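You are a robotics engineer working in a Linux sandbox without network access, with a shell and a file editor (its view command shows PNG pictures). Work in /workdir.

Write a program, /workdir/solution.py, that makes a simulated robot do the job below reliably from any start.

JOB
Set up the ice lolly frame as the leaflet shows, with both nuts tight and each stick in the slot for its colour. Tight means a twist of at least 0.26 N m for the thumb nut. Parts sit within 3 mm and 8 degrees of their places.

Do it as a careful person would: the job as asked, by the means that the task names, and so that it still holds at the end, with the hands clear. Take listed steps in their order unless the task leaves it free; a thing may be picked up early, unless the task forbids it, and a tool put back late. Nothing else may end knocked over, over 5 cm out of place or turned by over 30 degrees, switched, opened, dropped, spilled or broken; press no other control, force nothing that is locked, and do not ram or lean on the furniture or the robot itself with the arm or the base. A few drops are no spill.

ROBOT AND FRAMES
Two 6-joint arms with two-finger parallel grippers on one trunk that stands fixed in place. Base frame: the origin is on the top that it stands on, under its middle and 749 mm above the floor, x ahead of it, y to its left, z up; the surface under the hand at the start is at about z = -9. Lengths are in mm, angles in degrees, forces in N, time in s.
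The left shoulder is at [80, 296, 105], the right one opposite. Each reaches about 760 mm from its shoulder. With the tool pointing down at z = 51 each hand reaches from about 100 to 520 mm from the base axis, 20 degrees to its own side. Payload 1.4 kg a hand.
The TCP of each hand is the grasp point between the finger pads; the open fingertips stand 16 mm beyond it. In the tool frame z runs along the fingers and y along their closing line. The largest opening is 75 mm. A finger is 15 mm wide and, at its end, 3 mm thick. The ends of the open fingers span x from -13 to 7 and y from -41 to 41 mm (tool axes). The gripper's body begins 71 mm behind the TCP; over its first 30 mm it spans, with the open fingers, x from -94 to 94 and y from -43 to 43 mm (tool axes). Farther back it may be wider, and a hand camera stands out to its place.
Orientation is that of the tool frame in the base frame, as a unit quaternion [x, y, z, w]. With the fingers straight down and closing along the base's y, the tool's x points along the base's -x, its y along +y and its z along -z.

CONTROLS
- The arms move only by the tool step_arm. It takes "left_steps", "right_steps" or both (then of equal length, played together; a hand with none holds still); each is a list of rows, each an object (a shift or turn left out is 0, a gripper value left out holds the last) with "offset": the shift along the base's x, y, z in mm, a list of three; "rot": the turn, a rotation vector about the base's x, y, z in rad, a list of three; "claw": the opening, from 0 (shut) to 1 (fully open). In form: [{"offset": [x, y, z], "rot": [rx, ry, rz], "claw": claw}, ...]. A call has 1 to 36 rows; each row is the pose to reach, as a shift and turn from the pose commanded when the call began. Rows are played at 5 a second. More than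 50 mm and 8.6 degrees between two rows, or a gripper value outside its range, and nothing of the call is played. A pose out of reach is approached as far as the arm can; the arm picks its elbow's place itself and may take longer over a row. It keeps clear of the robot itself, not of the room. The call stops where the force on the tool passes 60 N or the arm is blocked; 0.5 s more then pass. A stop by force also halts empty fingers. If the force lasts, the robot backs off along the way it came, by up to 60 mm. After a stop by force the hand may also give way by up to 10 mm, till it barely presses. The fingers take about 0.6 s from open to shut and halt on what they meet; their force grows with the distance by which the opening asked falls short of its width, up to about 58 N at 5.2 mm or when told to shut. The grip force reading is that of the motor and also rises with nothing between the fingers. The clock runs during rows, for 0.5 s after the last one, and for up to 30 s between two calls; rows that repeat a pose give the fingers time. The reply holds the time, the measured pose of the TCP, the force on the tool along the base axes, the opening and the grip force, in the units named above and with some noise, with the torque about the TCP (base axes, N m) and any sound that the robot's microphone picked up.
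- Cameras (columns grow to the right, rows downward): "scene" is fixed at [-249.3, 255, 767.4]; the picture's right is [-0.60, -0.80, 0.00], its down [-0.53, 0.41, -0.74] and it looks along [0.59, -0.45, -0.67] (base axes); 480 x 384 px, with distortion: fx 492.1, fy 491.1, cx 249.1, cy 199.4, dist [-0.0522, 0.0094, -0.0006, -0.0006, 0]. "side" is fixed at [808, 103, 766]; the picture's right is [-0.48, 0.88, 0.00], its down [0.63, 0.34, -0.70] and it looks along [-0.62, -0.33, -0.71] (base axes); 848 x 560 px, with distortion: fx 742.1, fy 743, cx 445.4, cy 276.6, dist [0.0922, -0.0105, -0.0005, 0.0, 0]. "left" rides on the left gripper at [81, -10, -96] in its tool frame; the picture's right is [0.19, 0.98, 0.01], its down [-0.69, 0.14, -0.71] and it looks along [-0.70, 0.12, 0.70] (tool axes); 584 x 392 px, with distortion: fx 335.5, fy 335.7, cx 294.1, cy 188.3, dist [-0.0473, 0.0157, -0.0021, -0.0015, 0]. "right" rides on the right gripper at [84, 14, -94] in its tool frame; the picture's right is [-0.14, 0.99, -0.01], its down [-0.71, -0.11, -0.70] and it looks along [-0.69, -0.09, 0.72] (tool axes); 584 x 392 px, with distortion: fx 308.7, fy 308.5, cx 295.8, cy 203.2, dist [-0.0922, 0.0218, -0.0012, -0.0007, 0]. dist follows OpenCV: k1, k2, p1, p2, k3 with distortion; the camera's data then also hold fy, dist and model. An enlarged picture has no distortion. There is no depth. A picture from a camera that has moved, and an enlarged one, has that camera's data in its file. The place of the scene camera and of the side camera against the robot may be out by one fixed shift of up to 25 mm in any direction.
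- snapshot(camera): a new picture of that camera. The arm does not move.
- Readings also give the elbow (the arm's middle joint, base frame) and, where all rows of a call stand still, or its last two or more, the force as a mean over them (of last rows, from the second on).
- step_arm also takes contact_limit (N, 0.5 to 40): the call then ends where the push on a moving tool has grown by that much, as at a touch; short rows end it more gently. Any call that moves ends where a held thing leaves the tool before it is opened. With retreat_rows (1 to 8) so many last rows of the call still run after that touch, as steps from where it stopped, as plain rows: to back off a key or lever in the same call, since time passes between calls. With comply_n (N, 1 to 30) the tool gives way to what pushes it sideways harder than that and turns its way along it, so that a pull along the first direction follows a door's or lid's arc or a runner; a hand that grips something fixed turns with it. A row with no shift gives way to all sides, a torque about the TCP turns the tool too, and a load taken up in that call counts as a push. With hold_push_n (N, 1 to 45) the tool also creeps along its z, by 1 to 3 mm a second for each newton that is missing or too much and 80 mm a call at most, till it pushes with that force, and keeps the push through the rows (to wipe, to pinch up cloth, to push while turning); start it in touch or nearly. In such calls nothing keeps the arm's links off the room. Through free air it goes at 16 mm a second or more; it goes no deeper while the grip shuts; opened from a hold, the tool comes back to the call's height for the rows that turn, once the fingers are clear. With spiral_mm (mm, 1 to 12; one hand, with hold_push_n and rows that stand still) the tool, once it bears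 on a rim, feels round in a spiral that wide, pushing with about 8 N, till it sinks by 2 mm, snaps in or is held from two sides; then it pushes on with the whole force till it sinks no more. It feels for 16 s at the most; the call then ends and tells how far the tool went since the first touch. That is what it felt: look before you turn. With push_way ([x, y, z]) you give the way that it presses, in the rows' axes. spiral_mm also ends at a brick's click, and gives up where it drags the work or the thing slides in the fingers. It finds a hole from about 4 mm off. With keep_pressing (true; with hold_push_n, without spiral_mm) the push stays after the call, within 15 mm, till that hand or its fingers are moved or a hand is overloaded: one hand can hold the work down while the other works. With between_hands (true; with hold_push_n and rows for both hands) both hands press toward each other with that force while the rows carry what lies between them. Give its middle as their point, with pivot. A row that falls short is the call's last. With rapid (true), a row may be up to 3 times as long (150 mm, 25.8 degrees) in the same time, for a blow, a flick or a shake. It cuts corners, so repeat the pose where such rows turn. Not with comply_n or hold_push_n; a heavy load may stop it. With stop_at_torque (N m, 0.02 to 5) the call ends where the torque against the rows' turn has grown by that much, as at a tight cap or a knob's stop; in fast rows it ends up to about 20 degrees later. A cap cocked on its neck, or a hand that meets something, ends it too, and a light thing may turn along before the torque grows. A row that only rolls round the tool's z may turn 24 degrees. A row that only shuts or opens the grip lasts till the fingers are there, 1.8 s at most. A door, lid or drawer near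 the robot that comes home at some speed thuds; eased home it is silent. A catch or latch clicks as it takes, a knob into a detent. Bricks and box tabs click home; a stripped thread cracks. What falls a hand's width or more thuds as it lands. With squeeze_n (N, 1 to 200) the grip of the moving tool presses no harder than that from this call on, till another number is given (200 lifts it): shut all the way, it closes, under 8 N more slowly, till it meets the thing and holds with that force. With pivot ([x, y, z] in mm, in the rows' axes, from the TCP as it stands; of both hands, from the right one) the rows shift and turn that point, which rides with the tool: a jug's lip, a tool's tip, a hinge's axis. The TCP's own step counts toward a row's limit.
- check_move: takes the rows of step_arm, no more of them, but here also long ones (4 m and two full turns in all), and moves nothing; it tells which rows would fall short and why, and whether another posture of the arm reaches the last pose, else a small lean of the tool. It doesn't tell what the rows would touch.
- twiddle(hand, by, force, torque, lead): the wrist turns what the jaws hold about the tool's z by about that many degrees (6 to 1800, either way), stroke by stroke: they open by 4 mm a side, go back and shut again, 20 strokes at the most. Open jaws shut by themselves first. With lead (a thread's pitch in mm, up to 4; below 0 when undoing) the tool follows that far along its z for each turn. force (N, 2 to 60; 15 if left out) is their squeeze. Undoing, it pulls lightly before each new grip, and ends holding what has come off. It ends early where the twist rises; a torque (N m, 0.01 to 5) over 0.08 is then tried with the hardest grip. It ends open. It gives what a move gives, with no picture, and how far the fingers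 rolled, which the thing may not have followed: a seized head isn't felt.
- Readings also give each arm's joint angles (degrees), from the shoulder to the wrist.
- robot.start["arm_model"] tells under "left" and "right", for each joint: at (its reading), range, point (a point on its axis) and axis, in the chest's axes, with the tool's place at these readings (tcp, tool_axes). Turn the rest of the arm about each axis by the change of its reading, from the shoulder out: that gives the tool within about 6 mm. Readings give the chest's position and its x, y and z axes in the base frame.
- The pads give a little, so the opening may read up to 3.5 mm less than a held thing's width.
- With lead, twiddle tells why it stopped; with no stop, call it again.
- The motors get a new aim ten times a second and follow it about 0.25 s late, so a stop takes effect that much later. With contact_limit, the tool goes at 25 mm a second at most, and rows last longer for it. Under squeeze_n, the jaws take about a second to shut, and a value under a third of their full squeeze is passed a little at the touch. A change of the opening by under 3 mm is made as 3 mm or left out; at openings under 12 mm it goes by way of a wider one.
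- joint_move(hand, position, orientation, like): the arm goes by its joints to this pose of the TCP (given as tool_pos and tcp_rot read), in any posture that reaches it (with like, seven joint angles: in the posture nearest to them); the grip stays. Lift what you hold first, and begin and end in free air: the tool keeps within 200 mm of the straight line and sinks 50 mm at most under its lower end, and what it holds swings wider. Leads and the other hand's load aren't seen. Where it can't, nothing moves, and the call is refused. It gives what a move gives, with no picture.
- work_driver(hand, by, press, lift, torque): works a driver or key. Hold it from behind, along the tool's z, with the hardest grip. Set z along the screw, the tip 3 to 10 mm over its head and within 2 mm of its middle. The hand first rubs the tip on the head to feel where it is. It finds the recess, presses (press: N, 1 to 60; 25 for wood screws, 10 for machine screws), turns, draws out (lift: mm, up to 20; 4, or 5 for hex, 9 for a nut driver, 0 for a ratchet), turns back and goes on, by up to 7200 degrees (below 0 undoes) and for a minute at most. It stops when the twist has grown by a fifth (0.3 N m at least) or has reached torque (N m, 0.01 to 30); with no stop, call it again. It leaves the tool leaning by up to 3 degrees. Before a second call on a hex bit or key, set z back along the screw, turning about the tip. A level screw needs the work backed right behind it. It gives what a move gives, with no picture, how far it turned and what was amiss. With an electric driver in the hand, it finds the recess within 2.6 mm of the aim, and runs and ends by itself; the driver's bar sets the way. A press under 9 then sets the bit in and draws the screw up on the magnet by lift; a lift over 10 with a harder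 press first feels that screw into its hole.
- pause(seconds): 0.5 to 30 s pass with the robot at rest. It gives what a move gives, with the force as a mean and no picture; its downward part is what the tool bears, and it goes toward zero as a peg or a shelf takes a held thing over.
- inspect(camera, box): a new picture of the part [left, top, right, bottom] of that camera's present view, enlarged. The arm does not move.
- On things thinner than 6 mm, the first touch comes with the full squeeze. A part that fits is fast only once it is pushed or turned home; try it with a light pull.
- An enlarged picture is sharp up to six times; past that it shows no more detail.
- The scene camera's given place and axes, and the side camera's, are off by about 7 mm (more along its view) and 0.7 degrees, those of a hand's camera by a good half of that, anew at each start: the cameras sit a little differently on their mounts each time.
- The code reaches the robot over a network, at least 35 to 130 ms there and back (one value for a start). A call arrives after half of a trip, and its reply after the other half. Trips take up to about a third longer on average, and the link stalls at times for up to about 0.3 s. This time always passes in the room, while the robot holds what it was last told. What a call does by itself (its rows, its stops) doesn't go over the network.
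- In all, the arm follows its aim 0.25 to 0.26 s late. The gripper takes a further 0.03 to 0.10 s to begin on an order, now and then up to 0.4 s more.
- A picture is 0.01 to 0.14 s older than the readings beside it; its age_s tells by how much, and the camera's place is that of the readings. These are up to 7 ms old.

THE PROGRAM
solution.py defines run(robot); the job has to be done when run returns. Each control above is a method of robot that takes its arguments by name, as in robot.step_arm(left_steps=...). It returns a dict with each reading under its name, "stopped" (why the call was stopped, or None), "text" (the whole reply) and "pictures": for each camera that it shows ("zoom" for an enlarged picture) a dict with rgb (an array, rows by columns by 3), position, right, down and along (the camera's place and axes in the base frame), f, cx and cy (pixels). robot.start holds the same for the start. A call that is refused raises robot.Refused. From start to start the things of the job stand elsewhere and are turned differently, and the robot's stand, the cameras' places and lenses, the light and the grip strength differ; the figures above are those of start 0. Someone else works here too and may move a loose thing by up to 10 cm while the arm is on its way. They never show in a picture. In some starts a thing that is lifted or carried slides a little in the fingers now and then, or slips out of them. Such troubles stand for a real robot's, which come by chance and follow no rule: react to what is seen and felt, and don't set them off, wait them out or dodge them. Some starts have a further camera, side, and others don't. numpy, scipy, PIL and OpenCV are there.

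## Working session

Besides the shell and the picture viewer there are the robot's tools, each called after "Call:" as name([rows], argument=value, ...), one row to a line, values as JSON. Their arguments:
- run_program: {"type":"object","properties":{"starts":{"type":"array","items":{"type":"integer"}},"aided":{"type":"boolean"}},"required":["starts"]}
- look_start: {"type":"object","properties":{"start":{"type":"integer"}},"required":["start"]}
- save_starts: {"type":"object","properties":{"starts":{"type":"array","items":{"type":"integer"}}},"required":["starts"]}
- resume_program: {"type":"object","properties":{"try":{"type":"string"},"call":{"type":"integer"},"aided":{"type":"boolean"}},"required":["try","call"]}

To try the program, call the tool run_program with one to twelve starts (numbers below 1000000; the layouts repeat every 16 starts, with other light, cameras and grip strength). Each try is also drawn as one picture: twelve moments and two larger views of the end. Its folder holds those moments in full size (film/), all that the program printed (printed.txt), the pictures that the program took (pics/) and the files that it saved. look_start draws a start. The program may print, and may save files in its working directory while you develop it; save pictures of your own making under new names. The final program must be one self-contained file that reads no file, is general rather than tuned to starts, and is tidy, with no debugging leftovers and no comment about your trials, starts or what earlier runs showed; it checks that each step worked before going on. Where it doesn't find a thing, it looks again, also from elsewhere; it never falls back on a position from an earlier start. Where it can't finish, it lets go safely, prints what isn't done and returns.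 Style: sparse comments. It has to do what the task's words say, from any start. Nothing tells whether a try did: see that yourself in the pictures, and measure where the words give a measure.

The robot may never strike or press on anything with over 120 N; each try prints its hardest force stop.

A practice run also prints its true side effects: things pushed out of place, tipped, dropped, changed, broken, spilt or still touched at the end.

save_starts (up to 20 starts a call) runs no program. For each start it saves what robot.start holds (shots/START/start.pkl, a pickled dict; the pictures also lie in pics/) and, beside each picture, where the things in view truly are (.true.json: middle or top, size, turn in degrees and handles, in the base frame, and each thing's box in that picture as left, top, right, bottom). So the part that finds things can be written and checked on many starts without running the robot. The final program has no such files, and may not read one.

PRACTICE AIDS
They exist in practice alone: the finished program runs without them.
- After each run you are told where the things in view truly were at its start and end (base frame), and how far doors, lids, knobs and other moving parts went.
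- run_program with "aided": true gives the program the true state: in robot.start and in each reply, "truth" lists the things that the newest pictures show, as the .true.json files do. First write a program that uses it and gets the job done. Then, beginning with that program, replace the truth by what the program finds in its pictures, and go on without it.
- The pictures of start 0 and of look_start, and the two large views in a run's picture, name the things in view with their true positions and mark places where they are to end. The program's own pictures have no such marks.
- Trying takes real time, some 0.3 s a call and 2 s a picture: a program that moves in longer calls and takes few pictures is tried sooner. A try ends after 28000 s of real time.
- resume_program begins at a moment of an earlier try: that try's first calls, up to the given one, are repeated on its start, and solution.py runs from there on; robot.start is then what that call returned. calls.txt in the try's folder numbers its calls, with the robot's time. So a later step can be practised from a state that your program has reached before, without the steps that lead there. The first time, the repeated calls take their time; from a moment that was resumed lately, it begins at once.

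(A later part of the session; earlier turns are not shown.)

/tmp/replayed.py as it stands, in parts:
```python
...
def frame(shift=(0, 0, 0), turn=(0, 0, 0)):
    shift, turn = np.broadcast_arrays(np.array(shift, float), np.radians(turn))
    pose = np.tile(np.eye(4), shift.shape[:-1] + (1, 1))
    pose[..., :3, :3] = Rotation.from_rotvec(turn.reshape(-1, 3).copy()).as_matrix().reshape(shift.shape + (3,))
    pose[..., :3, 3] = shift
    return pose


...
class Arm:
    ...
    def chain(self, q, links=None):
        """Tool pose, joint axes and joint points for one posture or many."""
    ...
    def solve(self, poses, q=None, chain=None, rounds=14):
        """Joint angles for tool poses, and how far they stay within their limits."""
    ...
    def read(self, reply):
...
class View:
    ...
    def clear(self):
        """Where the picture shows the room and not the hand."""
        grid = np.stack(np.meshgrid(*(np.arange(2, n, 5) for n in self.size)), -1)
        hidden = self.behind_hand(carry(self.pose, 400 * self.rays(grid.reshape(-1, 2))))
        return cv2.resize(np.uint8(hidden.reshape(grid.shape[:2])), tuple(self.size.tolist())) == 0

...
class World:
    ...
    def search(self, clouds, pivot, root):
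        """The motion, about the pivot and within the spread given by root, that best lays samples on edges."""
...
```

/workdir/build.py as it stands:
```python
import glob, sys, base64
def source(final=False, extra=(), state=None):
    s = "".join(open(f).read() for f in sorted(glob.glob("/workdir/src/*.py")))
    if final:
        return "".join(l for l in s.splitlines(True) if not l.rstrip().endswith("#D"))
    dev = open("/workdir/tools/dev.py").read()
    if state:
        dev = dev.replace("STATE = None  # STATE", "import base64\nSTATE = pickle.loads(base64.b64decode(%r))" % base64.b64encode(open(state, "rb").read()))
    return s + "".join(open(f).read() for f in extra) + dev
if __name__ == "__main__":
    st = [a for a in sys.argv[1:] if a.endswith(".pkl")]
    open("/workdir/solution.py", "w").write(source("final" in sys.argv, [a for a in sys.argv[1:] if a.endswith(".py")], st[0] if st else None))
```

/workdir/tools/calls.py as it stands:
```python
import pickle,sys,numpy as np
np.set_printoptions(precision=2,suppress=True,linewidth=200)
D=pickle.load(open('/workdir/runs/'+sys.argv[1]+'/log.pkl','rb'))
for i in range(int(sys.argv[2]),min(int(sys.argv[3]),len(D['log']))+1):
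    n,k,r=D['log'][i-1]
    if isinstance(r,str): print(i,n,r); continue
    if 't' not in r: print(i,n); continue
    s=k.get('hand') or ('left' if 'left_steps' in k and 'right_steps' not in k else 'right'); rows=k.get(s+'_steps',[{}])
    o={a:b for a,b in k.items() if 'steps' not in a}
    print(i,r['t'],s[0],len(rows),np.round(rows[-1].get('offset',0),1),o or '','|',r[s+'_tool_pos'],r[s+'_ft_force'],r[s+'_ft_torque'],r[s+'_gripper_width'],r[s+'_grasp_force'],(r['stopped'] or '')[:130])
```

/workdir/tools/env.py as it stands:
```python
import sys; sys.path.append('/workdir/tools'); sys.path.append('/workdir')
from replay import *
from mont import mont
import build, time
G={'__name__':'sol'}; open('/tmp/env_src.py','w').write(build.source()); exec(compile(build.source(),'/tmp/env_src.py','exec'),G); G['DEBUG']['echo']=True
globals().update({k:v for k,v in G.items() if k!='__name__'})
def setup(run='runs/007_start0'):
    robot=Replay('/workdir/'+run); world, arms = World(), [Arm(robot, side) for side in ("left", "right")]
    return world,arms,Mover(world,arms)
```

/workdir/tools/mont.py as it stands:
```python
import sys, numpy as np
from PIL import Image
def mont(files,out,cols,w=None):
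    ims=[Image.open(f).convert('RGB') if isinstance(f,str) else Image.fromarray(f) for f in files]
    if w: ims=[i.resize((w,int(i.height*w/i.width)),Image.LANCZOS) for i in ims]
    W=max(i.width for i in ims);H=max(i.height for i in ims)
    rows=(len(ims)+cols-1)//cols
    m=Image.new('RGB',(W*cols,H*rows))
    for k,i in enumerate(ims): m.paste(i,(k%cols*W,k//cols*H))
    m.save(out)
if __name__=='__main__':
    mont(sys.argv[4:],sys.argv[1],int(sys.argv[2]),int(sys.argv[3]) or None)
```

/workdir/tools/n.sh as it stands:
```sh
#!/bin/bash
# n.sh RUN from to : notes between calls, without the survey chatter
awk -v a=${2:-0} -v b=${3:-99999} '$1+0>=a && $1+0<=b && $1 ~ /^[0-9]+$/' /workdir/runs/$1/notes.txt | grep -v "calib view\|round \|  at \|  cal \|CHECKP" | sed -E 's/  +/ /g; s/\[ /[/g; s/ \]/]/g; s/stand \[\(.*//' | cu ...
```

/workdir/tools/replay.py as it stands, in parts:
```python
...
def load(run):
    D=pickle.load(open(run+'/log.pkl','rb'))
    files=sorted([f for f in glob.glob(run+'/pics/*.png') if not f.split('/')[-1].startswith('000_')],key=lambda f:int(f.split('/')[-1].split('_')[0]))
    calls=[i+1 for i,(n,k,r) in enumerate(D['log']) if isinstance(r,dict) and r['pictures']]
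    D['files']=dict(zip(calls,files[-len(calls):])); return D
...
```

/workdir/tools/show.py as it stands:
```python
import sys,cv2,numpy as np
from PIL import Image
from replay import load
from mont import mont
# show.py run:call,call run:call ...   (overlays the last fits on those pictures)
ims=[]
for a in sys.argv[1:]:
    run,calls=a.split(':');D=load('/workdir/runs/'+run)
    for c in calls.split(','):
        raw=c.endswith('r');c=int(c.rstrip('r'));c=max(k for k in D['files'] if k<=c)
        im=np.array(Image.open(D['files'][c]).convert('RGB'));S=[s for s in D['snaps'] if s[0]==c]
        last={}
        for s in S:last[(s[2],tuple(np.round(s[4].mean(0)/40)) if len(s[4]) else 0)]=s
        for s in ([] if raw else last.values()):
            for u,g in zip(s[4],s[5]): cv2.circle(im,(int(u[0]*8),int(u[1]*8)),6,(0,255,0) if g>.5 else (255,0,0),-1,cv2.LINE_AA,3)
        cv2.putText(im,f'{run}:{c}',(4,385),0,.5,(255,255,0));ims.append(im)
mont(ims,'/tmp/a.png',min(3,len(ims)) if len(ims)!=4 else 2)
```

```bash
cd /workdir; for s in 1 3 4 7 8 11 12 15; do echo "== $s"; awk '/STEP Step\(kind=.(rack|cover)/{p=1} /STEP Step\(kind=.(mould|nut)/{p=0} p' runs/018_start$s/notes.txt | grep -E "entered|stand 0|measured|down|seated" | head -14 | sed -E 's/  +/ /g; s/\[ /[/g; s/ \]/]/g' | cut -d']' -f1; done
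```

```text
== 1
57 stand 0.63 [0.61 -0.38 -0.08 0. 0. 0.
64 entered [-138.81 0.52 -5.21 137.78 0.1 -6.89
65 down [-0.4 0.91 0.39 -0.16 0.28 0.08
68 seated 0.92 [-0.58 -1.21 -1.07 -0.06 0.16 -0.07
230 measured 0.69 [-0.55 0.32 0.01 -0. 0.01 -0.03
241 stand 0.70 [-0.21 -0.14 -1.12 -0. -0. -0.01
251 entered [-139.2 -0.34 -5.65 137.4 -1.24 -6.15
252 down [1.09 -0.53 0.89 0.06 -0.2 -0.06
255 seated 0.88 [0.02 -1.06 0.99 -0.13 -0.02 -0.07
== 3
60 stand 0.59 [-0.72 -0.39 -0.12 -0. 0. -0.
69 entered [-134.98 0.67 -5.63 136.65 0.56 -5.33
70 down [0.43 -0.11 0.48 0.11 -0.05 -0.01
73 seated 0.93 [-0.29 0.27 -1.01 -0.02 0.16 -0.03
219 measured 0.72 [-0.75 0.33 -0. 0. 0.01 -0.04
234 measured 0.66 [0.62 -0.1 -0. 0. -0.01 0.2
241 seated 0.23 [2.27 2.56 -1.17 -1.06 1.88 -0.62
265 measured 0.70 [0.42 -0.21 0. 0. 0.01 -0.02
279 measured 0.65 [0.05 -0.31 0.01 0. 0.01 -0.43
293 measured 0.66 [-0.13 0.17 -0. -0. -0.02 0.58
307 measured 0.71 [-0.19 -0.16 -0. 0. 0.01 -0.25
321 measured 0.65 [-0.44 0.25 -0. 0. 0. 0.1
335 measured 0.73 [0.54 0.01 -0.01 0. -0.01 -0.09
== 4
57 stand 0.71 [0.04 -0.11 -0.09 -0. 0.01 -0.
63 entered [-137.72 0.13 -6.25 137.68 0.21 -5.87
64 down [-0.43 0.14 0.7 -0.01 -0.11 0.11
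67 seated 0.93 [-0.19 0.58 0.06 0.13 0.45 0.01
210 measured 0.75 [0.01 0.11 -0. -0. 0. 0.29
222 stand 0.75 [0.4 -0.06 -0.65 0. 0. -0.01
231 entered [-136.77 -0.12 -7.14 138.62 -0.52 -6.38
232 down [-0.71 -0.18 1.18 -0.11 0.17 -0.09
235 seated 0.87 [-0.21 -0.79 1.16 0. -0.08 -0.05
== 7
58 stand 0.78 [0.47 -0.65 0.03 -0. -0. 0.01
65 entered [-151.72 -0.34 -5.73 151.11 -0.01 -5.06
66 down [0.16 0.12 -0.59 0.01 -0.11 -0.
69 seated 0.92 [0.31 -0.24 0.36 -0.11 0.02 0.04
215 measured 0.70 [0.76 0.51 0. 0. 0.01 0.2
227 stand 0.67 [0.17 0.08 -0.26 -0. 0. 0.
235 entered [-151.49 -0.2 0.5 151.34 -0.03 0.29
241 entered [-151.35 0.21 -7.52 151.49 -0. -7.83
242 down [-0.34 -0.34 9.37 0.06 0.14 -0.05
245 down [-0.95 -0.55 9.28 -0.02 0.07 0.01
248 down [-0.67 0.47 4.37 0.11 -0.04 0.16
251 down [-0.75 0.21 0.35 -0.25 0.12 0.04
254 seated 0.89 [0.74 1.13 1.12 0.05 0.29 0.01
== 8
58 stand 0.76 [-0.1 0.95 -0.09 0. 0. -0.
66 entered [-145.38 -1.3 -6.27 145.26 -0.83 -6.78
67 down [0.76 0.08 0.15 0.01 -0.02 0.02
70 seated 0.91 [0.08 -0.66 0.72 -0.21 -0.34 -0.
223 measured 0.72 [-0.39 -1.49 -0. 0. -0.01 -0.23
235 stand 0.69 [-0.52 0.96 0.36 -0. -0. 0.
244 entered [-144.34 -0.15 -6.83 146.3 -0.05 -6.8
245 down [0.07 -0.15 8.17 0.24 0.14 0.14
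248 down [1.16 -0.3 3.78 -0.09 -0.45 0.04
251 down [-0.52 -0.06 -0.26 -0.27 0.33 0.15
254 seated 0.90 [-0.11 -0.14 0.02 0.19 0.42 0.19
== 11
62 stand 0.71 [-0.27 -0.73 -0.23 -0. -0. 0.
72 entered [-133.88 1.04 -6.6 132.26 0.64 -7.52
73 down [1.1 0.35 0.74 -0.12 -0.31 0.09
76 seated 0.97 [0.09 1.2 0.23 0.04 -0.28 0.05
220 measured 0.67 [-0.1 0.39 -0.01 0. 0.01 0.13
233 stand 0.69 [-0.1 -0.61 0.05 0. 0. 0.
242 entered [-133.96 0.43 -6.15 132.19 0.39 -7.03
243 down [0.73 0.1 0.99 -0.06 -0.21 0.09
246 seated 0.92 [0.13 0.89 0.45 0.22 0.12 0.08
== 12
58 stand 0.75 [-0. -1.06 -0.13 -0. 0. 0.
68 entered [-154.43 0.01 -5.78 153.21 0.86 -7.06
69 down [0.47 -0.13 -0.1 0.28 0.09 -0.1
72 seated 0.92 [-0.51 -0.01 -0.08 0.05 0.39 -0.11
217 measured 0.73 [-0.69 -0.48 0. -0. 0. -0.08
229 stand 0.75 [-1.59 -0.32 -0.11 0. 0. 0.
240 entered [-153.3 0.91 -7.31 154.35 0.45 -7.53
241 down [0.38 -0.46 -0.09 0.05 -0.05 0.04
244 seated 0.91 [0.22 0.39 0.3 -0.04 0.07 -0.02
== 15
61 stand 0.61 [-0.94 -0.34 -0.33 0. -0. -0.
70 entered [-152.39 0.55 -7.85 153.25 0.56 -5.97
71 down [-0.37 0.44 1.29 -0.25 -0. 0.04
74 seated 0.93 [-0.56 -0.35 0.41 0.05 0.21 0.08
223 measured 0.76 [-1.02 -0.4 0.01 0. 0.02 0.
235 stand 0.67 [-1.56 -0.28 -0.39 0. 0. -0.
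236 stopped left stopped in row 8 (left hand): the held thing left the tool; the commanded pose is now the measured one
236 TROUBLE Trouble the left arm was stopped in row 8 (left hand): the held thing left the tool; the commanded pose is now the measured one
249 measured 0.80 [-1.5 -0.56 0. 0. -0. 0.01
265 measured 0.76 [-0.36 0.05 -0. 0. 0. -0.01
271 seated 0.19 [-1.36 -1.65 0.84 1.38 -0.85 0.1
297 measured 0.74 [0.14 0.23 0.01 0. 0.01 0.09
311 measured 0.67 [1.07 0.12 0. -0. -0.01 0.07
325 measured 0.71 [-1.04 -0.3 0.01 0. 0.01 -0.11
```

```bash
cd /workdir; export OMP_NUM_THREADS=1; tools/n.sh 018_start3 219 251 150; grep -E "  at (leaflet|stand|holder|cover|nut)" runs/018_start3/notes.txt | sed -E 's/  +/ /g';  tools/n.sh 018_start15 271 281 150;  grep -E "  at (leaflet|stand|holder|cover|nut)" runs/018_start15/notes.txt | sed -E 's/  +/ /g'; python3 tools/calls.py 018_start15 230 237; python3 tools/show.py 018_start3:243r,247r,250r 018_start15:273r,277r,280r
```

```text
219 measured 0.72 [-0.75 0.33 -0. 0. 0.01 -0.04] [0.02 0.02 0.01 0.01 0.01 0.01]
219 pick cover left [448.59 102.69 0.01 -0. 0. -102.1] tilt 0.00
221 sight cover 0.19 [-4.01 -6.77 -0.57 0. 0. -0.25]
221 TRUE slotted cover [458.0, 57.0, -2.0] -102.00 tilt 0 [-7.0, 3.0] off [15.2 -51. -6.2] 
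221 TROUBLE Lost the cover is not where it should be
234 measured 0.66 [0.62 -0.1 -0. 0. -0.01 0.2] [0.02 0.03 0.01 0.01 0.01 0.01]
241 seated 0.23 [2.27 2.56 -1.17 -1.06 1.88 -0.62]
241 TRUE slotted cover [458.0, 57.0, -2.0] -102.00 tilt 0 [-7.0, 3.0] off [99.3 -55.5 -92.] 
245 again cover 120 10 [0.79, 0.68, 0.62, 0.6, 0.62, 0.79, 0.68, 0.62, 0.62, 0.6]
251 close 0.83 [462.11 57.99 -2.77 0.79 -0.42 -101.93]
251 TRUE slotted cover [458.0, 57.0, -2.0] -102.00 tilt 0 [-7.0, 3.0] off [-4. -1. -4.] 
251 STEP Step(kind='cover', colour=None, x=0, z=91, entry=114.4) [0.0, 0.0]
251 TROUBLE Trouble the cover cannot be taken up where it lies
45 at leaflet [ 501.6 62.26 -0. 0. 0.01 -104.7 ]
45 at stand [ 356.58 109.35 0.01 -0. 0.01 -105.76]
45 at cover [ 448.59 102.69 0.01 -0. 0. -102.1 ]
45 at holder [277.43 -79.84 0. 0. 0. -12.99]
45 at nut [ 97.44 -74.85 0. 0. -0. 2.35]
45 at nut [ 282.72 -184.95 0. 0. 0. -0.68]
271 seated 0.19 [-1.36 -1.65 0.84 1.38 -0.85 0.1]
275 again cover 120 10 [0.55, 0.66, 0.52]
281 close 0.74 [257.36 231.54 -2.03 -1.36 0.19 78.28]
281 STEP Step(kind='cover', colour=None, x=0, z=91, entry=114.4) [0.0, 0.0]
281 TROUBLE Trouble the cover cannot be taken up where it lies
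45 at leaflet [472.8 99.44 -0. -0. 0. -95.48]
45 at stand [324.23 143.63 0. -0.01 -0. -97.36]
45 at cover [428.19 131.82 -0.01 -0.01 -0.01 -97.14]
45 at holder [288.43 -69.4 0. 0. 0. -7.77]
45 at nut [ 149. -117.04 0. 0. -0. 1.37]
45 at nut [ 227.53 -153.55 -0. 0. -0. -3.46]
230 404.5 l 3 [0. 0. 0.] {'squeeze_n': 200} | [425.0, 139.9, 12.3] [3.2, -2.6, 2.5] [0.02, 0.07, 0.0] 51.1 53.3 
231 406.5 l 7 [ 0.2  0.5 45. ]  | [425.1, 141.2, 56.0] [-2.4, 0.4, -4.7] [0.01, -0.05, -0.01] 51.1 52.1 
232 inspect
233 415.4 l 36 [-137.3  154.8  161.6]  | [286.6, 295.7, 218.1] [2.0, 0.2, 0.1] [0.05, -0.03, -0.05] 50.7 51.5 
234 418.1 l 11 [ -2.1  17.2 -78.7]  | [286.4, 312.3, 141.4] [0.8, 0.7, 0.3] [-0.05, 0.02, 0.02] 50.7 52.0 
235 inspect
236 420.7 l 15 [  38.5 -161.4    6.8]  | [304.6, 233.7, 144.3] [1.5, 0.0, 0.9] [0.01, 0.02, -0.05] 3.0 0.1 stopped in row 8 (left hand): the held thing left the tool; the commanded pose is now the measured one
237 422.1 l 4 [ 0.2  0.2 27.2]  | [305.5, 233.6, 170.8] [-3.6, 0.7, -2.4] [0.0, -0.04, 0.04] 0.0 32.4 
```

View /tmp/a.png

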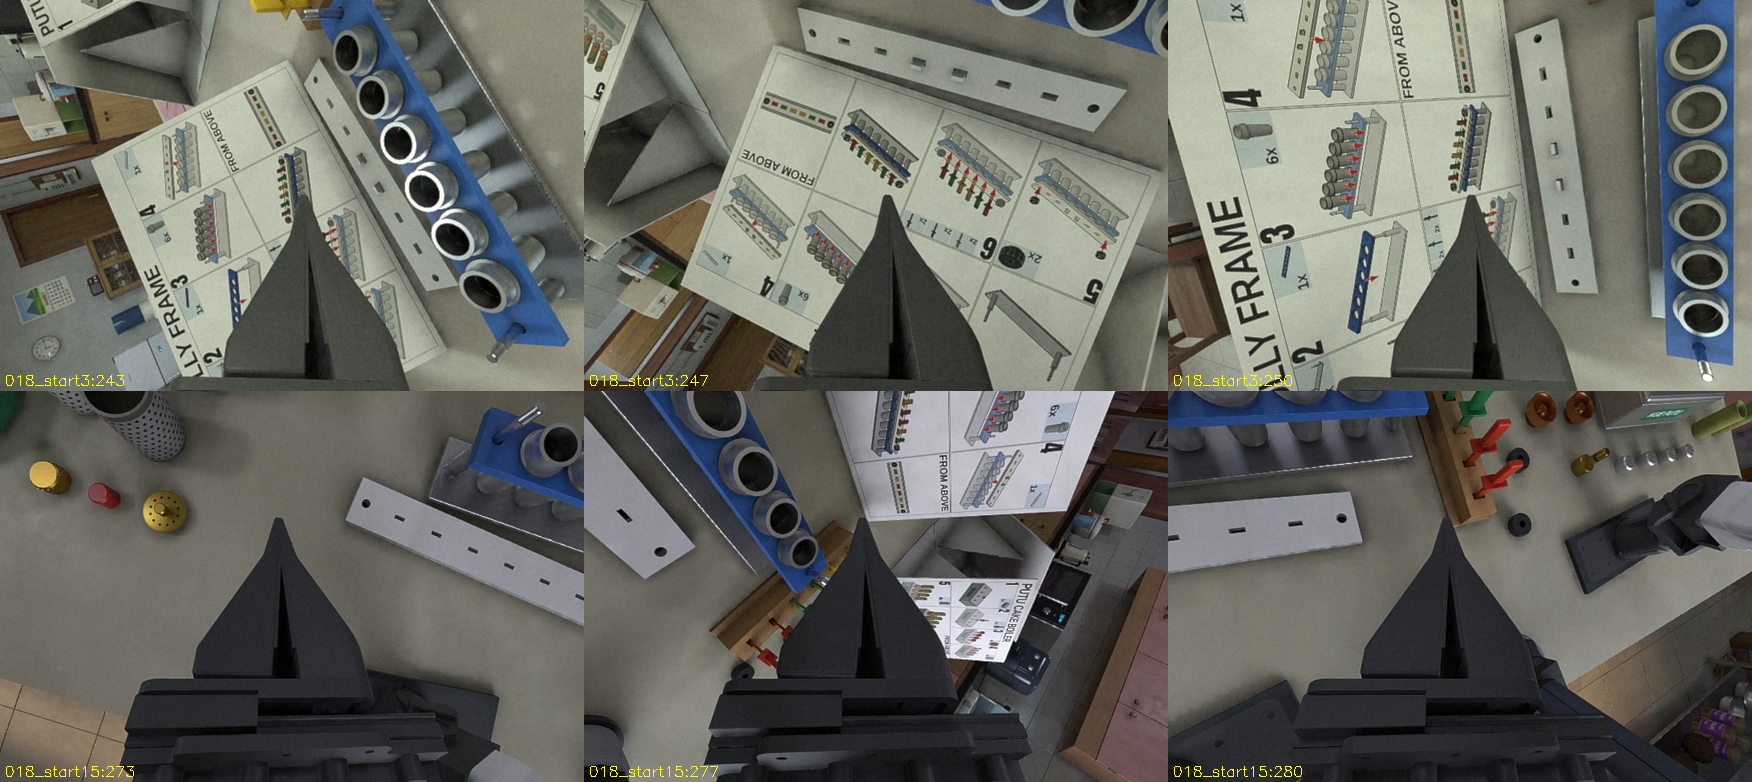

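```bash
cd /workdir; export OMP_NUM_THREADS=1; python3 - <<'E'
import pickle
D=pickle.load(open('/workdir/runs/018_start15/log.pkl','rb'))
for i in (225,232,235,273,280,350):
    r=D['log'][i-1][2]
    print(i,[t for t in r.get('truth',[]) if 'guide' in t['name']])
print({t['name'] for t in D['start']['truth']})
E
python3 tools/show.py 018_start15:225r,235r 018_start3:221r 018_start1:255r,700r 018_start0:508r
```

```text
225 []
232 []
235 []
273 []
280 []
350 []
{'mould rack', 'green stick', 'lolly mould', 'thumb nut', 'red stick', 'slotted cover', 'yellow stick', 'mould stand'}
```

View /tmp/a.png

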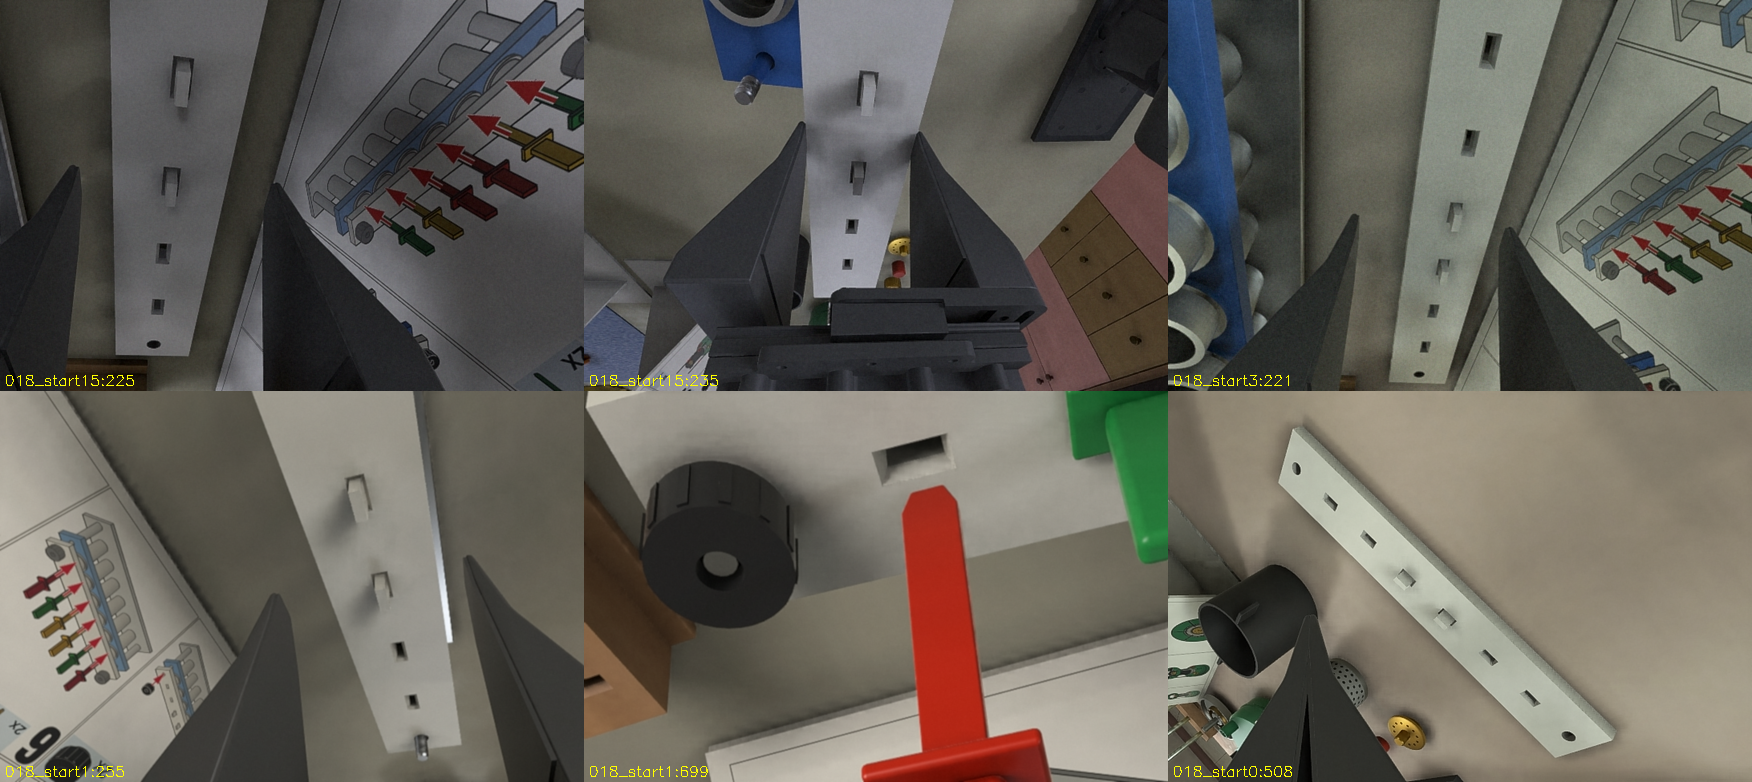

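```bash
cd /workdir; export OMP_NUM_THREADS=1; python3 - <<'E'
import pickle
D=pickle.load(open('/workdir/runs/018_start15/log.pkl','rb'))
for i in (225,235,273,350):
    r=D['log'][i-1][2]
    print(i,[{k:v for k,v in t.items() if k not in ('box','boxes')} for t in r.get('truth',[]) if 'cover' in t['name']])
E
python3 - <<'E'
from PIL import Image
import glob
f=sorted(glob.glob('/workdir/runs/018_start1/film/*'));print([x.split('/')[-1] for x in f]); print(Image.open('/workdir/runs/018_start1/film.png').size)
E
```

```text
225 [{'name': 'slotted cover', 'centre': [425.0, 136.0, -2.0], 'size': [334.0, 51.0, 11.0], 'yaw': -97.0, 'tilt': 0, 'foot_top_z': [-8.0, 3.0]}]
235 [{'name': 'slotted cover', 'centre': [284.0, 310.0, 124.0], 'size': [334.0, 51.0, 11.0], 'yaw': 83.0, 'tilt': 1, 'foot_top_z': [117.0, 132.0]}]
273 []
350 []
['00_0s.png', '01_51s.png', '02_86s.png', '03_142s.png', '04_208s.png', '05_293s.png', '06_368s.png', '07_514s.png', '08_712s.png', '09_927s.png', '10_1030s.png', '11_1185s.png']
(1280, 1000)
```

```bash
cd /workdir; cat > tools/tq.py <<'E'
import sys,re
for run in sys.argv[1:]:
    print('==',run, [l.split()[2] for l in open(f'/workdir/runs/{run}/notes.txt') if ' scale ' in l][:1]); seq=[]
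    def flush():
        if seq: print('  ',seq[0][0],' '.join(f'{t:.2f}' + (f'[{p}]' if i and p!=seq[i-1][1] else '') for i,(c,p,t,y) in enumerate(seq)),'| yaw %.1f'%(seq[-1][3]-seq[0][3]))
        seq.clear()
    for l in open(f'/workdir/runs/{run}/notes.txt'):
        if ' tighten ' in l:
            v=[float(x) for x in re.findall(r'-?\d+\.?\d*',l)]
            if v[1]==3: flush()
            seq.append((int(v[0]),v[2],v[8],v[9]))
    flush()
E
python3 tools/tq.py 018_start{0,1,4,7,8,11,12}
```

```text
== 018_start0 ['0.9651']
   678 0.11 0.14 0.16 0.23 | yaw 0.0
   753 0.21 0.14 0.24 0.12 0.24 0.28 0.30 | yaw -0.4
   772 0.14 0.26 0.27 0.22 0.32 0.27 0.37 0.30 0.34 0.36 0.40 0.42 | yaw -0.4
   807 0.21 0.29 0.30 0.31 0.31 0.38 0.40 0.41 0.52 0.55 | yaw -0.1
   839 0.27 0.40 0.60 0.49 | yaw -0.2
== 018_start1 ['0.9671']
   371 0.10 0.16 0.21 0.24 | yaw -0.8
   441 0.23 0.24 0.32 0.32 0.35 0.40 0.47 | yaw 0.3
   467 0.17 0.21 0.27 0.26 0.25 0.20 0.29 0.29 0.24 0.33 0.34 0.34 0.35 0.39 0.43 0.44 0.38 0.41 0.49 0.43 0.49 0.44 0.51 0.46 0.50 0.45 0.58[4.0] 0.56 | yaw -1.3
   533 0.26 0.41 0.58 0.71[4.0] | yaw -2.9
== 018_start4 ['0.9629']
   369 0.14 0.19 0.19 0.19 0.17 0.22 | yaw 0.0
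   458 0.09 0.30 0.20 0.17 0.25 0.21 0.22 0.34 0.16 0.31 0.30 0.31 0.29 0.28 0.34 0.36 0.36 0.39 0.45 | yaw -0.2
   504 0.21 0.40 0.44 0.33 0.39 0.38[4.0] 0.40[6.5] 0.54 | yaw -5.2
   533 0.20 0.36 0.21 0.38[4.0] 0.26 0.60[6.5] | yaw -7.8
== 018_start7 ['1.0588']
   384 0.17 0.25 | yaw 0.0
   467 0.10 0.22 0.25 0.25 0.34 0.34 0.39 0.37 0.46 | yaw -0.4
   497 0.22 0.24 0.26 0.30 0.29 0.28 0.33 0.32 0.31 0.35 0.40 0.41 0.37 0.51 0.48 0.51 0.52 0.50 0.59 | yaw -0.6
   548 0.24 0.54 0.58 | yaw -0.6
== 018_start8 ['1.0162']
   385 0.15 0.15 0.16 0.23 | yaw 0.0
   470 0.19 0.26 0.21 0.26 0.32 0.35 0.37 0.46 | yaw -0.2
   498 0.32 0.44 0.58 0.55 | yaw -0.3
   519 0.35 0.55 0.48 0.53 0.46 0.54 0.53 | yaw 0.2
== 018_start11 ['0.9306']
   353 0.19 0.21 | yaw 0.0
   417 0.21 0.22 0.26 0.23 0.23 0.26 0.29 0.27 0.29 0.33 0.31 0.34 0.40 0.36 0.39 0.43 | yaw 0.2
   461 0.21 0.21 0.16 0.16 0.28 0.34 0.31 0.26 0.38 0.29 0.51 0.48 0.47[4.0] 0.47 0.25 0.51[6.5] 0.31 | yaw -6.4
   506 0.14 0.24 0.33 0.34[4.0] 0.57[6.5] 0.37 | yaw -6.8
== 018_start12 ['1.0757']
   355 0.19 0.16 0.23 | yaw 0.0
   423 0.17 0.23 0.20 0.23 0.25 0.26 0.27 0.29 0.31 0.35 0.37 0.37 0.33 0.41 0.48 | yaw -0.1
   463 0.11 0.16 0.26 0.29 0.25 0.31 0.31 0.35 0.40 0.40 0.41 0.48 0.51 0.53 0.63 | yaw -0.2
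   503 0.32 0.46 0.58 0.64 | yaw -0.3
```

```bash
cd /workdir; python3 tools/calls.py 018_start11 474 520 | grep -v inspect | cut -c1-140;  python3 tools/calls.py 018_start4 531 545 | grep -v inspect | cut -c1-140; python3 - <<'E'
import pickle
D=pickle.load(open('/workdir/runs/018_start4/log.pkl','rb'))
r=D['log'][534][2]; print([k for k in r]); print(r['text'][:900])
E
```

```text
475 847.4 r 2 [-0. -0. -0.]  | [323.0, -347.8, 105.4] [0.2, 1.9, 4.1] [0.18, 0.41, 0.38] 23.7 48.6 
477 848.7 r 2 [-0. -0. -0.]  | [322.9, -347.9, 105.4] [2.5, 1.2, 6.0] [0.07, 0.37, 0.29] 23.7 48.8 
479 850.1 r 2 [-0. -0. -0.]  | [322.7, -348.2, 105.3] [-1.9, -0.4, 2.8] [0.35, 0.27, 0.51] 23.7 48.1 
481 851.4 r 2 [-0. -0. -0.]  | [322.9, -348.0, 105.2] [-2.0, 0.0, 1.1] [-0.05, -0.17, 0.48] 23.7 48.3 
483 852.7 r 2 [-0.  -0.  -2.5]  | [322.9, -347.8, 104.9] [-1.7, 1.7, 5.9] [0.21, 0.39, 0.47] 23.7 48.6 
485 854.0 r 2 [-0. -0. -0.]  | [322.8, -347.9, 104.8] [3.1, 1.2, 10.1] [0.02, 0.4, 0.47] 23.7 48.5 
487 855.3 r 2 [-0. -0. -0.]  | [322.5, -347.5, 104.8] [1.7, 3.1, 10.2] [-0.07, 0.44, 0.25] 23.4 48.6 
489 856.5 r 2 [-0.  -0.  -2.5]  | [322.6, -347.7, 104.1] [1.5, 1.9, 13.2] [0.21, 0.44, 0.51] 23.4 47.9 
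491 857.8 r 2 [-0. -0. -0.]  | [322.1, -348.0, 104.1] [0.7, 1.0, 12.7] [0.19, 0.39, 0.31] 23.4 48.2 
493 858.9 r 1 [-1.2 -1.   4.8]  | [322.4, -347.7, 105.1] [-4.2, 0.0, 0.8] [0.16, -0.24, -0.04] 23.4 47.8 
494 860.3 r 3 [0. 0. 0.] {'squeeze_n': 200} | [322.7, -346.8, 104.3] [-1.0, 0.2, 0.5] [0.05, 0.02, 0.0] 38.5 0.1 
495 861.8 r 5 [ 1.4 -0.3  0.6]  | [324.3, -348.1, 104.0] [-2.1, 0.3, -1.2] [0.01, -0.02, -0.05] 38.5 0.1 
496 863.4 r 5 [ 0.1  0.  30. ]  | [325.8, -348.1, 134.6] [-3.0, -1.2, -2.0] [0.03, -0.05, -0.04] 38.5 0.1 
497 866.7 r 12 [ 49.4 267.9  -1.4]  | [375.1, -81.7, 132.7] [-2.6, -2.2, -1.2] [0.02, 0.0, -0.03] 38.5 0.0 
499 868.7 r 6 [ -0.5  -0.  -25.2] {'contact_limit': 11} | [372.9, -81.2, 107.7] [2.7, 1.7, 0.7] [-0.01, 0.0, 0.0] 38.5 0.0 
500 869.4 r 1 [ 0. -0. -0.]  | [372.9, -81.5, 107.7] [-1.8, -2.1, -1.1] [0.05, -0.01, 0.07] 38.5 0.0 
502 870.4 r 1 [-0.4  0.5 -0.2]  | [374.0, -80.9, 108.0] [-0.8, 0.1, 0.0] [-0.01, -0.02, 0.02] 38.5 0.0 
503 872.3 r 3 [0. 0. 0.] {'squeeze_n': 20} | [373.6, -81.0, 107.2] [-0.6, -0.7, 0.3] [0.04, -0.11, 0.03] 24.2 18.4 
504 873.2 r 26 [ 0.6 -1.2  0. ] {'stop_at_torque': 0.18} | [373.6, -81.3, 107.2] [2.7, 4.8, 3.4] [-0.12, 0.12, -0.29] 24.4 19.9 stopped in r
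505 874.4 r 3 [0. 0. 0.] {'squeeze_n': 200} | [373.4, -81.1, 107.2] [4.1, 3.4, 2.6] [-0.21, 0.27, -0.26] 24.2 49.4 
506 875.3 r 2 [-0.1 -0.1 -1.6]  | [373.1, -80.8, 106.8] [-0.2, -1.8, 1.6] [-0.16, 0.34, 0.14] 24.2 48.8 
507 876.3 r 2 [-0.1 -0.1 -0.1]  | [374.3, -80.2, 106.6] [-2.5, -1.9, 0.7] [-0.03, 0.05, 0.24] 24.2 49.2 
509 877.5 r 2 [-0.1 -0.1 -0.1]  | [374.4, -80.7, 106.6] [-2.6, -2.2, 1.2] [0.3, -0.26, 0.33] 24.2 48.6 
511 878.6 r 2 [-0.1 -0.1 -2.6]  | [373.9, -80.9, 106.1] [-1.1, -1.8, 5.2] [-0.33, 0.53, 0.34] 24.2 49.4 
513 879.8 r 2 [-0.1 -0.1 -2.6]  | [374.2, -81.8, 105.9] [0.7, -0.1, 9.3] [-0.04, 0.6, 0.57] 24.2 49.1 
515 881.0 r 2 [-0.1 -0.1 -0.1]  | [374.4, -81.7, 105.6] [-1.4, 0.0, 10.1] [-0.51, 0.75, 0.37] 24.2 49.3 
517 882.0 r 1 [1.3 0.  5.3]  | [374.3, -81.8, 106.7] [3.6, 3.1, 7.1] [-0.05, 0.45, -0.2] 24.2 49.8 
518 883.8 r 3 [0. 0. 0.] {'squeeze_n': 200} | [374.4, -81.7, 107.0] [0.0, -0.4, -0.1] [0.03, -0.01, 0.01] 38.2 0.1 
519 884.7 r 2 [0.3 0.7 0.4]  | [373.5, -80.2, 104.9] [1.7, 1.7, 1.0] [0.02, 0.0, -0.05] 38.2 0.0 
520 886.3 r 5 [ 0.2 -0.2 30. ]  | [374.6, -80.1, 135.8] [-3.6, -3.8, -2.3] [-0.02, -0.04, -0.02] 38.2 0.1 
531 989.0 r 26 [-2.6 -1.8 -0.1] {'stop_at_torque': 0.18} | [341.2, -125.9, 118.4] [3.6, 5.3, 3.4] [-0.26, 0.26, -0.29] 24.8 16.9 stopped in 
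532 990.2 r 3 [0. 0. 0.] {'squeeze_n': 200} | [341.4, -126.2, 118.3] [2.6, 3.2, 2.2] [0.08, -0.1, -0.08] 24.5 58.2 
533 991.2 r 2 [ 0.  -0.1 -1.5]  | [341.6, -126.1, 118.0] [-1.6, -2.3, 0.5] [-0.08, 0.09, 0.2] 24.5 57.7 
534 992.2 r 2 [ 0.  -0.1 -0. ]  | [341.5, -126.0, 117.9] [-1.6, -3.0, 1.3] [0.17, 0.0, 0.36] 24.1 58.1 
536 993.4 r 2 [ 0.  -0.1 -0. ]  | [342.8, -125.6, 117.9] [1.7, 0.7, 3.4] [-0.28, 0.47, 0.21] 24.1 57.5 
538 994.6 r 2 [ 0.  -0.1 -2.5]  | [343.2, -126.0, 117.5] [0.0, 1.4, 7.3] [0.17, -0.18, 0.38] 24.1 58.1 
540 995.8 r 2 [ 0.  -0.1 -0. ]  | [343.2, -126.4, 117.4] [0.8, 2.3, 8.6] [-0.26, 0.63, 0.26] 24.1 58.2 
542 997.0 r 2 [ 0.  -0.1 -2.5]  | [343.2, -126.5, 116.9] [-2.7, -2.3, 8.6] [0.27, 0.1, 0.6] 24.5 58.2 
544 998.3 r 1 [ 1.9 -0.1  5.2]  | [343.1, -126.9, 118.1] [-6.1, -3.7, 0.4] [0.33, -0.44, -0.03] 24.5 58.3 
545 999.6 r 3 [0. 0. 0.] {'squeeze_n': 200} | [343.0, -126.4, 117.1] [0.4, 0.9, 0.5] [0.01, 0.05, -0.03] 39.2 0.0 
['stopped', 'text', '0.91 times; it has an f, cx and cy of its own', 'truth', 'pictures']
0.91 times; it has an f, cx and cy of its own
```

```bash
cd /workdir; export OMP_NUM_THREADS=1; cat > /tmp/k.py <<'E'
import sys; sys.path.append('/workdir/tools')
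from env import *
for run in ('018_start11','018_start4','018_start1','018_start7'):
    world,arms,mover=setup('runs/'+run); arm=arms[1]
    D=pickle.load(open(f'/workdir/runs/{run}/log.pkl','rb'))
    cmd=None; X=[];Y=[];Z=[]
    for n,k,r in D['log']:
        if n!='step_arm' or 'right_steps' not in k: continue
        arm.read(r); row=k['right_steps'][-1]
        if cmd is None: cmd=arm.chain(arm.q)[0]; continue
        new=frame(turn=np.degrees(row['rot']))@cmd; new[:3,3]=cmd[:3,3]+row['offset']; cmd=new
        if r['stopped']: cmd=arm.chain(arm.q)[0]; continue
        if r['right_grasp_force']>40 and 20<r['right_gripper_width']<30 and len(k['right_steps'])==2:
            aim=arm.solve(cmd,arm.q,arm.chain)[0]; tool,axes,pts=arm.chain(arm.q)
            F=np.array(r.get('right_mean force',r['right_ft_force'])); T=np.array(r['right_ft_torque'])
            tau=((np.cross((tool[:3,3]-pts)/1000,np.array(r['right_ft_force']))+T)*axes).sum(1)
            X.append(arm.q-aim);Y.append(tau);Z.append(T[2])
    X,Y=np.array(X),np.array(Y)
    print(run,len(X))
    for j in range(6):
        p=np.polyfit(X[:,j],Y[:,j],1); print('  j',j,'Nm/deg %.3f off %.2f res %.3f sdX %.2f'%(p[0],p[1],np.std(Y[:,j]-np.polyval(p,X[:,j])),X[:,j].std()))
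print(np.c_[X[-25:],Y[-25:,5],Z[-25:]])
print([k for k in r])
E
python3 /tmp/k.py
```

```text
018_start11 41
  j 0 Nm/deg 1.207 off 0.20 res 0.331 sdX 0.09
  j 1 Nm/deg 1.448 off -0.77 res 0.757 sdX 0.29
  j 2 Nm/deg 0.750 off -0.75 res 1.234 sdX 0.32
  j 3 Nm/deg 0.579 off 0.02 res 0.662 sdX 0.34
  j 4 Nm/deg 0.325 off -0.10 res 0.123 sdX 0.23
  j 5 Nm/deg 0.096 off -0.00 res 0.106 sdX 0.86
018_start4 39
  j 0 Nm/deg 0.238 off 0.34 res 0.303 sdX 0.10
  j 1 Nm/deg 0.854 off -1.15 res 0.754 sdX 0.32
  j 2 Nm/deg 1.996 off -0.73 res 1.114 sdX 0.31
  j 3 Nm/deg 0.363 off -0.15 res 0.455 sdX 0.43
  j 4 Nm/deg 0.387 off -0.07 res 0.122 sdX 0.17
  j 5 Nm/deg 0.158 off 0.21 res 0.069 sdX 0.90
018_start1 43
  j 0 Nm/deg 1.850 off 0.38 res 0.488 sdX 0.09
  j 1 Nm/deg -0.829 off -0.80 res 0.392 sdX 0.17
  j 2 Nm/deg 1.311 off -0.32 res 0.829 sdX 0.25
  j 3 Nm/deg 0.409 off -0.01 res 0.561 sdX 0.29
  j 4 Nm/deg 0.528 off -0.08 res 0.130 sdX 0.16
  j 5 Nm/deg 0.162 off 0.17 res 0.086 sdX 0.82
018_start7 33
  j 0 Nm/deg 1.568 off 0.10 res 0.429 sdX 0.13
  j 1 Nm/deg 0.766 off -0.43 res 0.511 sdX 0.15
  j 2 Nm/deg -0.217 off -0.05 res 1.173 sdX 0.20
  j 3 Nm/deg 1.291 off -0.10 res 0.675 sdX 0.18
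  j 4 Nm/deg 0.185 off -0.04 res 0.139 sdX 0.16
  j 5 Nm/deg 0.176 off 0.27 res 0.115 sdX 0.77
[[ 0.08 -0.04 -0.23  0.47 -0.11 -3.14 -0.25  0.39]
 [ 0.12 -0.15 -0.11  0.27 -0.15 -3.37 -0.52  0.37]
 [ 0.18 -0.21 -0.05  0.26 -0.13 -4.2  -0.59  0.46]
 [-0.01 -0.21 -0.07  0.38  0.05 -2.16 -0.1   0.22]
 [ 0.16 -0.04 -0.22  0.48  0.11 -2.03 -0.05  0.24]
 [ 0.12 -0.09 -0.14  0.4   0.12 -1.96 -0.08  0.26]
 [ 0.05 -0.3   0.06  0.23  0.11 -2.23 -0.32  0.3 ]
 [ 0.25 -0.   -0.22  0.45  0.33 -2.1  -0.1   0.29]
 [ 0.18 -0.26  0.05  0.26  0.35 -2.54 -0.12  0.28]
 [ 0.02 -0.26  0.05  0.28  0.08 -2.61 -0.14  0.33]
 [ 0.12 -0.08 -0.18  0.48  0.23 -2.83 -0.35  0.32]
 [ 0.19 -0.41  0.27  0.18  0.25 -2.97 -0.12  0.31]
 [ 0.35 -0.38  0.24  0.29  0.4  -3.05 -0.2   0.35]
 [ 0.15 -0.31  0.09  0.37  0.13 -3.06 -0.29  0.4 ]
 [ 0.18 -0.41  0.2   0.24  0.24 -2.94 -0.43  0.41]
 [ 0.22 -0.54  0.39  0.13  0.22 -3.29 -0.35  0.37]
 [ 0.22 -0.13 -0.11  0.48  0.13 -3.38 -0.38  0.51]
 [ 0.28 -0.03 -0.19  0.57  0.21 -3.45 -0.27  0.48]
 [ 0.36 -0.17 -0.05  0.51  0.2  -3.47 -0.35  0.51]
 [ 0.31 -0.1  -0.1   0.55  0.23 -3.39 -0.35  0.52]
 [ 0.43 -0.23  0.01  0.52  0.23 -4.   -0.37  0.5 ]
 [ 0.27 -0.12 -0.12  0.58  0.01 -3.9  -0.42  0.59]
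 [-0.13 -0.03 -0.2   0.55 -0.18 -2.75 -0.04  0.24]
 [ 0.08 -0.11 -0.09  0.35  0.23 -4.27 -0.83  0.54]
 [-0.12  0.17 -0.49  0.73  0.19 -5.44 -0.44  0.58]]
['stopped', 'text', 't', 'left_tool_pos', 'left_tcp_rot', 'left_ft_force', 'left_ft_torque', 'left_gripper_width', 'left_grasp_force', 'left_joint angles', 'left_elbow', 'right_tool_pos', 'right_tcp_rot', 'right_ft_force', 'right_ft_torque', 'right_gripper_width', 'right_grasp_force', 'right_joint angles', 'right_elbow', "right joints allow a turn about the tool's z of", 'chest position', 'chest axes', 'truth', 'pictures']
```

```bash
cd /workdir; cat > tools/st.py <<'E'
import sys,re,glob
# per run: feeds/downs per step (only where more than one), troubles
for run in sorted(glob.glob(f'/workdir/runs/{sys.argv[1]}_start*'),key=lambda r:int(r.split('start')[1])):
    try: L=open(run+'/notes.txt').read().splitlines()
    except OSError: print(run.split('/')[-1],'no notes'); continue
    out=[];cur=None
    for l in L:
        if m:=re.search(r"STEP Step\(kind='(\w+)'",l): cur=[m[1][0],l.split()[0],0,0]; out.append(cur)
        elif ' entered ' in l: cur[2]+=1
        elif re.search(r'\d +down ',l): cur[3]+=1
    print(run.split('/')[-1],L[-1].split()[0],'calls',len(out),'picks',' '.join(f'{k}@{c}:{e}/{d}' for k,c,e,d in out if (e,d)!=(1,1)), '|', open(run+'/printed.txt').read().strip()[:110])
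    if 't' in sys.argv[2:]:
        for l in L:
            if re.search('TROUBLE|REFUSED|RELAY|NUDGE|DROP|SKIP',l): print('     ',re.sub(r'  +',' ',l).replace('TROUBLE ','').replace(' is not where it should be','').replace('Trouble ','')[:130])
E
python3 tools/st.py 018; tools/n.sh 018_start11 676 690 130; tools/n.sh 018_start8 572 600 130 | grep -v "sight\|settle"
```

```text
018_start0 1013 calls 21 picks r@66:0/0 r@120:0/0 m@288:0/0 m@304:0/0 c@343:15/4 c@508:5/1 s@885:2/1 | The frame is set up.
018_start1 710 calls 17 picks m@133:1/2 m@180:0/0 s@555:4/1 | The frame is set up.
018_start3 338 calls 15 picks c@207:0/0 c@251:0/0 c@265:0/0 c@279:0/0 c@293:0/0 c@307:0/0 c@321:0/0 c@335:0/0 | Stopped: the cover cannot be taken up where it lies. Not done: cover (1), nut (2), tightening of the nuts (1),
018_start4 728 calls 16 picks n@235:1/3 s@559:2/2 s@589:1/2 s@614:4/1 s@703:1/2 | The frame is set up.
018_start5 30 calls 0 picks  | Stopped: the right arm could not be calibrated. Not done: rack (1), mould (6), cover (1), nut (2), tightening 
018_start6 no notes
018_start7 708 calls 16 picks c@203:2/4 | The frame is set up.
018_start8 711 calls 16 picks m@162:1/2 c@211:1/3 s@569:3/1 s@602:3/2 | The frame is set up.
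018_start11 696 calls 16 picks s@628:4/1 | The frame is set up.
018_start12 675 calls 16 picks s@525:3/1 | The frame is set up.
018_start13 no notes
018_start15 356 calls 14 picks c@210:0/0 c@281:0/0 c@297:0/0 c@311:0/0 c@325:0/0 c@339:0/0 c@353:0/0 | Stopped: the cover cannot be taken up where it lies. Not done: cover (1), nut (2), tightening of the nuts (1),
676 sight red stick 0.94 [0.23 0.17 -0.04 0.01 0.04 -0.01]
678 sight red stick 0.95 [0.08 0.34 -0.05 0.03 -0.08 0.11]
680 settle 2 [-0.97 0.4 -0.37 -0.96 0.36 -0.42]
681 shut 12.20 [-0.9 -0.54 0.05 0.01 0.25 0.06] [0. 0.18 0.2 0.04 -0.03 -0.01]
683 hold red stick 12.20 [0.79 0.81] [6.74 -0.97 -5.45 0.65 2.87 0.44] SLID
685 hold red stick 12.20 [0.85 0.81] [0.22 -0.27 -0.44 0.15 0.05 -0.02] 
686 stand 0.78 [0.34 -0.58 0.41 -0. -0.01 -0.01] [0.03 0.08 0.12 0.02 0.02 0.02]
686 attempt 0
688 hold red stick 12.20 [0.86 0.81] [-0.55 0.25 -0.05 -0.18 -0.04 0.06] 
689 settle 0 [-0.46 0.26 -0.51 -0.46 0.26 -0.51]
577 shut 13.70 [-0.14 -0.18 -0.17 -0.03 0.1 -0.1] [0.2 0.23 0.64 -0.02 0.03 -0.01]
579 hold green stick 13.70 [0.86 0.8] [-0.17 -0.23 0.27 -0.05 -2.08 -0.19] 
581 hold green stick 13.70 [0.75 0.75] [1.2 -0.39 -0.94 0.3 0.64 1.24] SLID
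582 stand 0.83 [0.38 0.03 -0.41 -0. 0.01 0.01] [0.04 0.14 0.2 0.02 0.02 0.02]
582 attempt 0
584 hold green stick 13.70 [0.79 0.8] [5.98 -0.97 -2.77 0.58 2.74 1.3] SLID
586 stopped right stopped in row 8 (right hand): the force on the tool changed by as much as was asked; the commanded pose now lie
587 hold green stick 13.70 [0.88 0.81] [-0.19 -0.47 -0.13 0.07 -0.82 -0.3] 
587 entered [-1.18 -0.99 -2.93 -1.18 -0.99 -2.93] [1.4 1.7 1.2 -0.07 0.05 -0.03]
587 attempt 1
589 hold green stick 13.70 [0.88 0.84] [0.41 -0.57 -0.17 0.13 0.17 -0.23] 
592 stopped right stopped in row 8 (right hand): the force on the tool changed by as much as was asked; the commanded pose now lie
593 hold green stick 13.70 [0.88 0.82] [-0.07 -0.23 -0.13 0.06 -0.42 -0.19] 
593 entered [-0.37 0.13 -3.06 -0.37 0.13 -3.06] [-0.4 -0.8 0.6 -0.06 0.03 0.]
593 attempt 2
595 hold green stick 13.70 [0.87 0.81] [-0. -0.29 -0.2 0.01 0.11 -0.25] 
598 hold green stick 13.70 [0.88 0.82] [-0.38 -0.29 -0.1 -0.17 -0.93 -0.39] 
598 entered [-0.6 -0.75 -14.21 -0.6 -0.75 -14.21] [-0.7 -0.1 0.4 -0.05 0.1 0.]
599 down [-1.01 -2.39 -1.28 -0.13 0.37 -0.09] [1.7 1.3 2.3 -0.05 0.02 -0.03]
```

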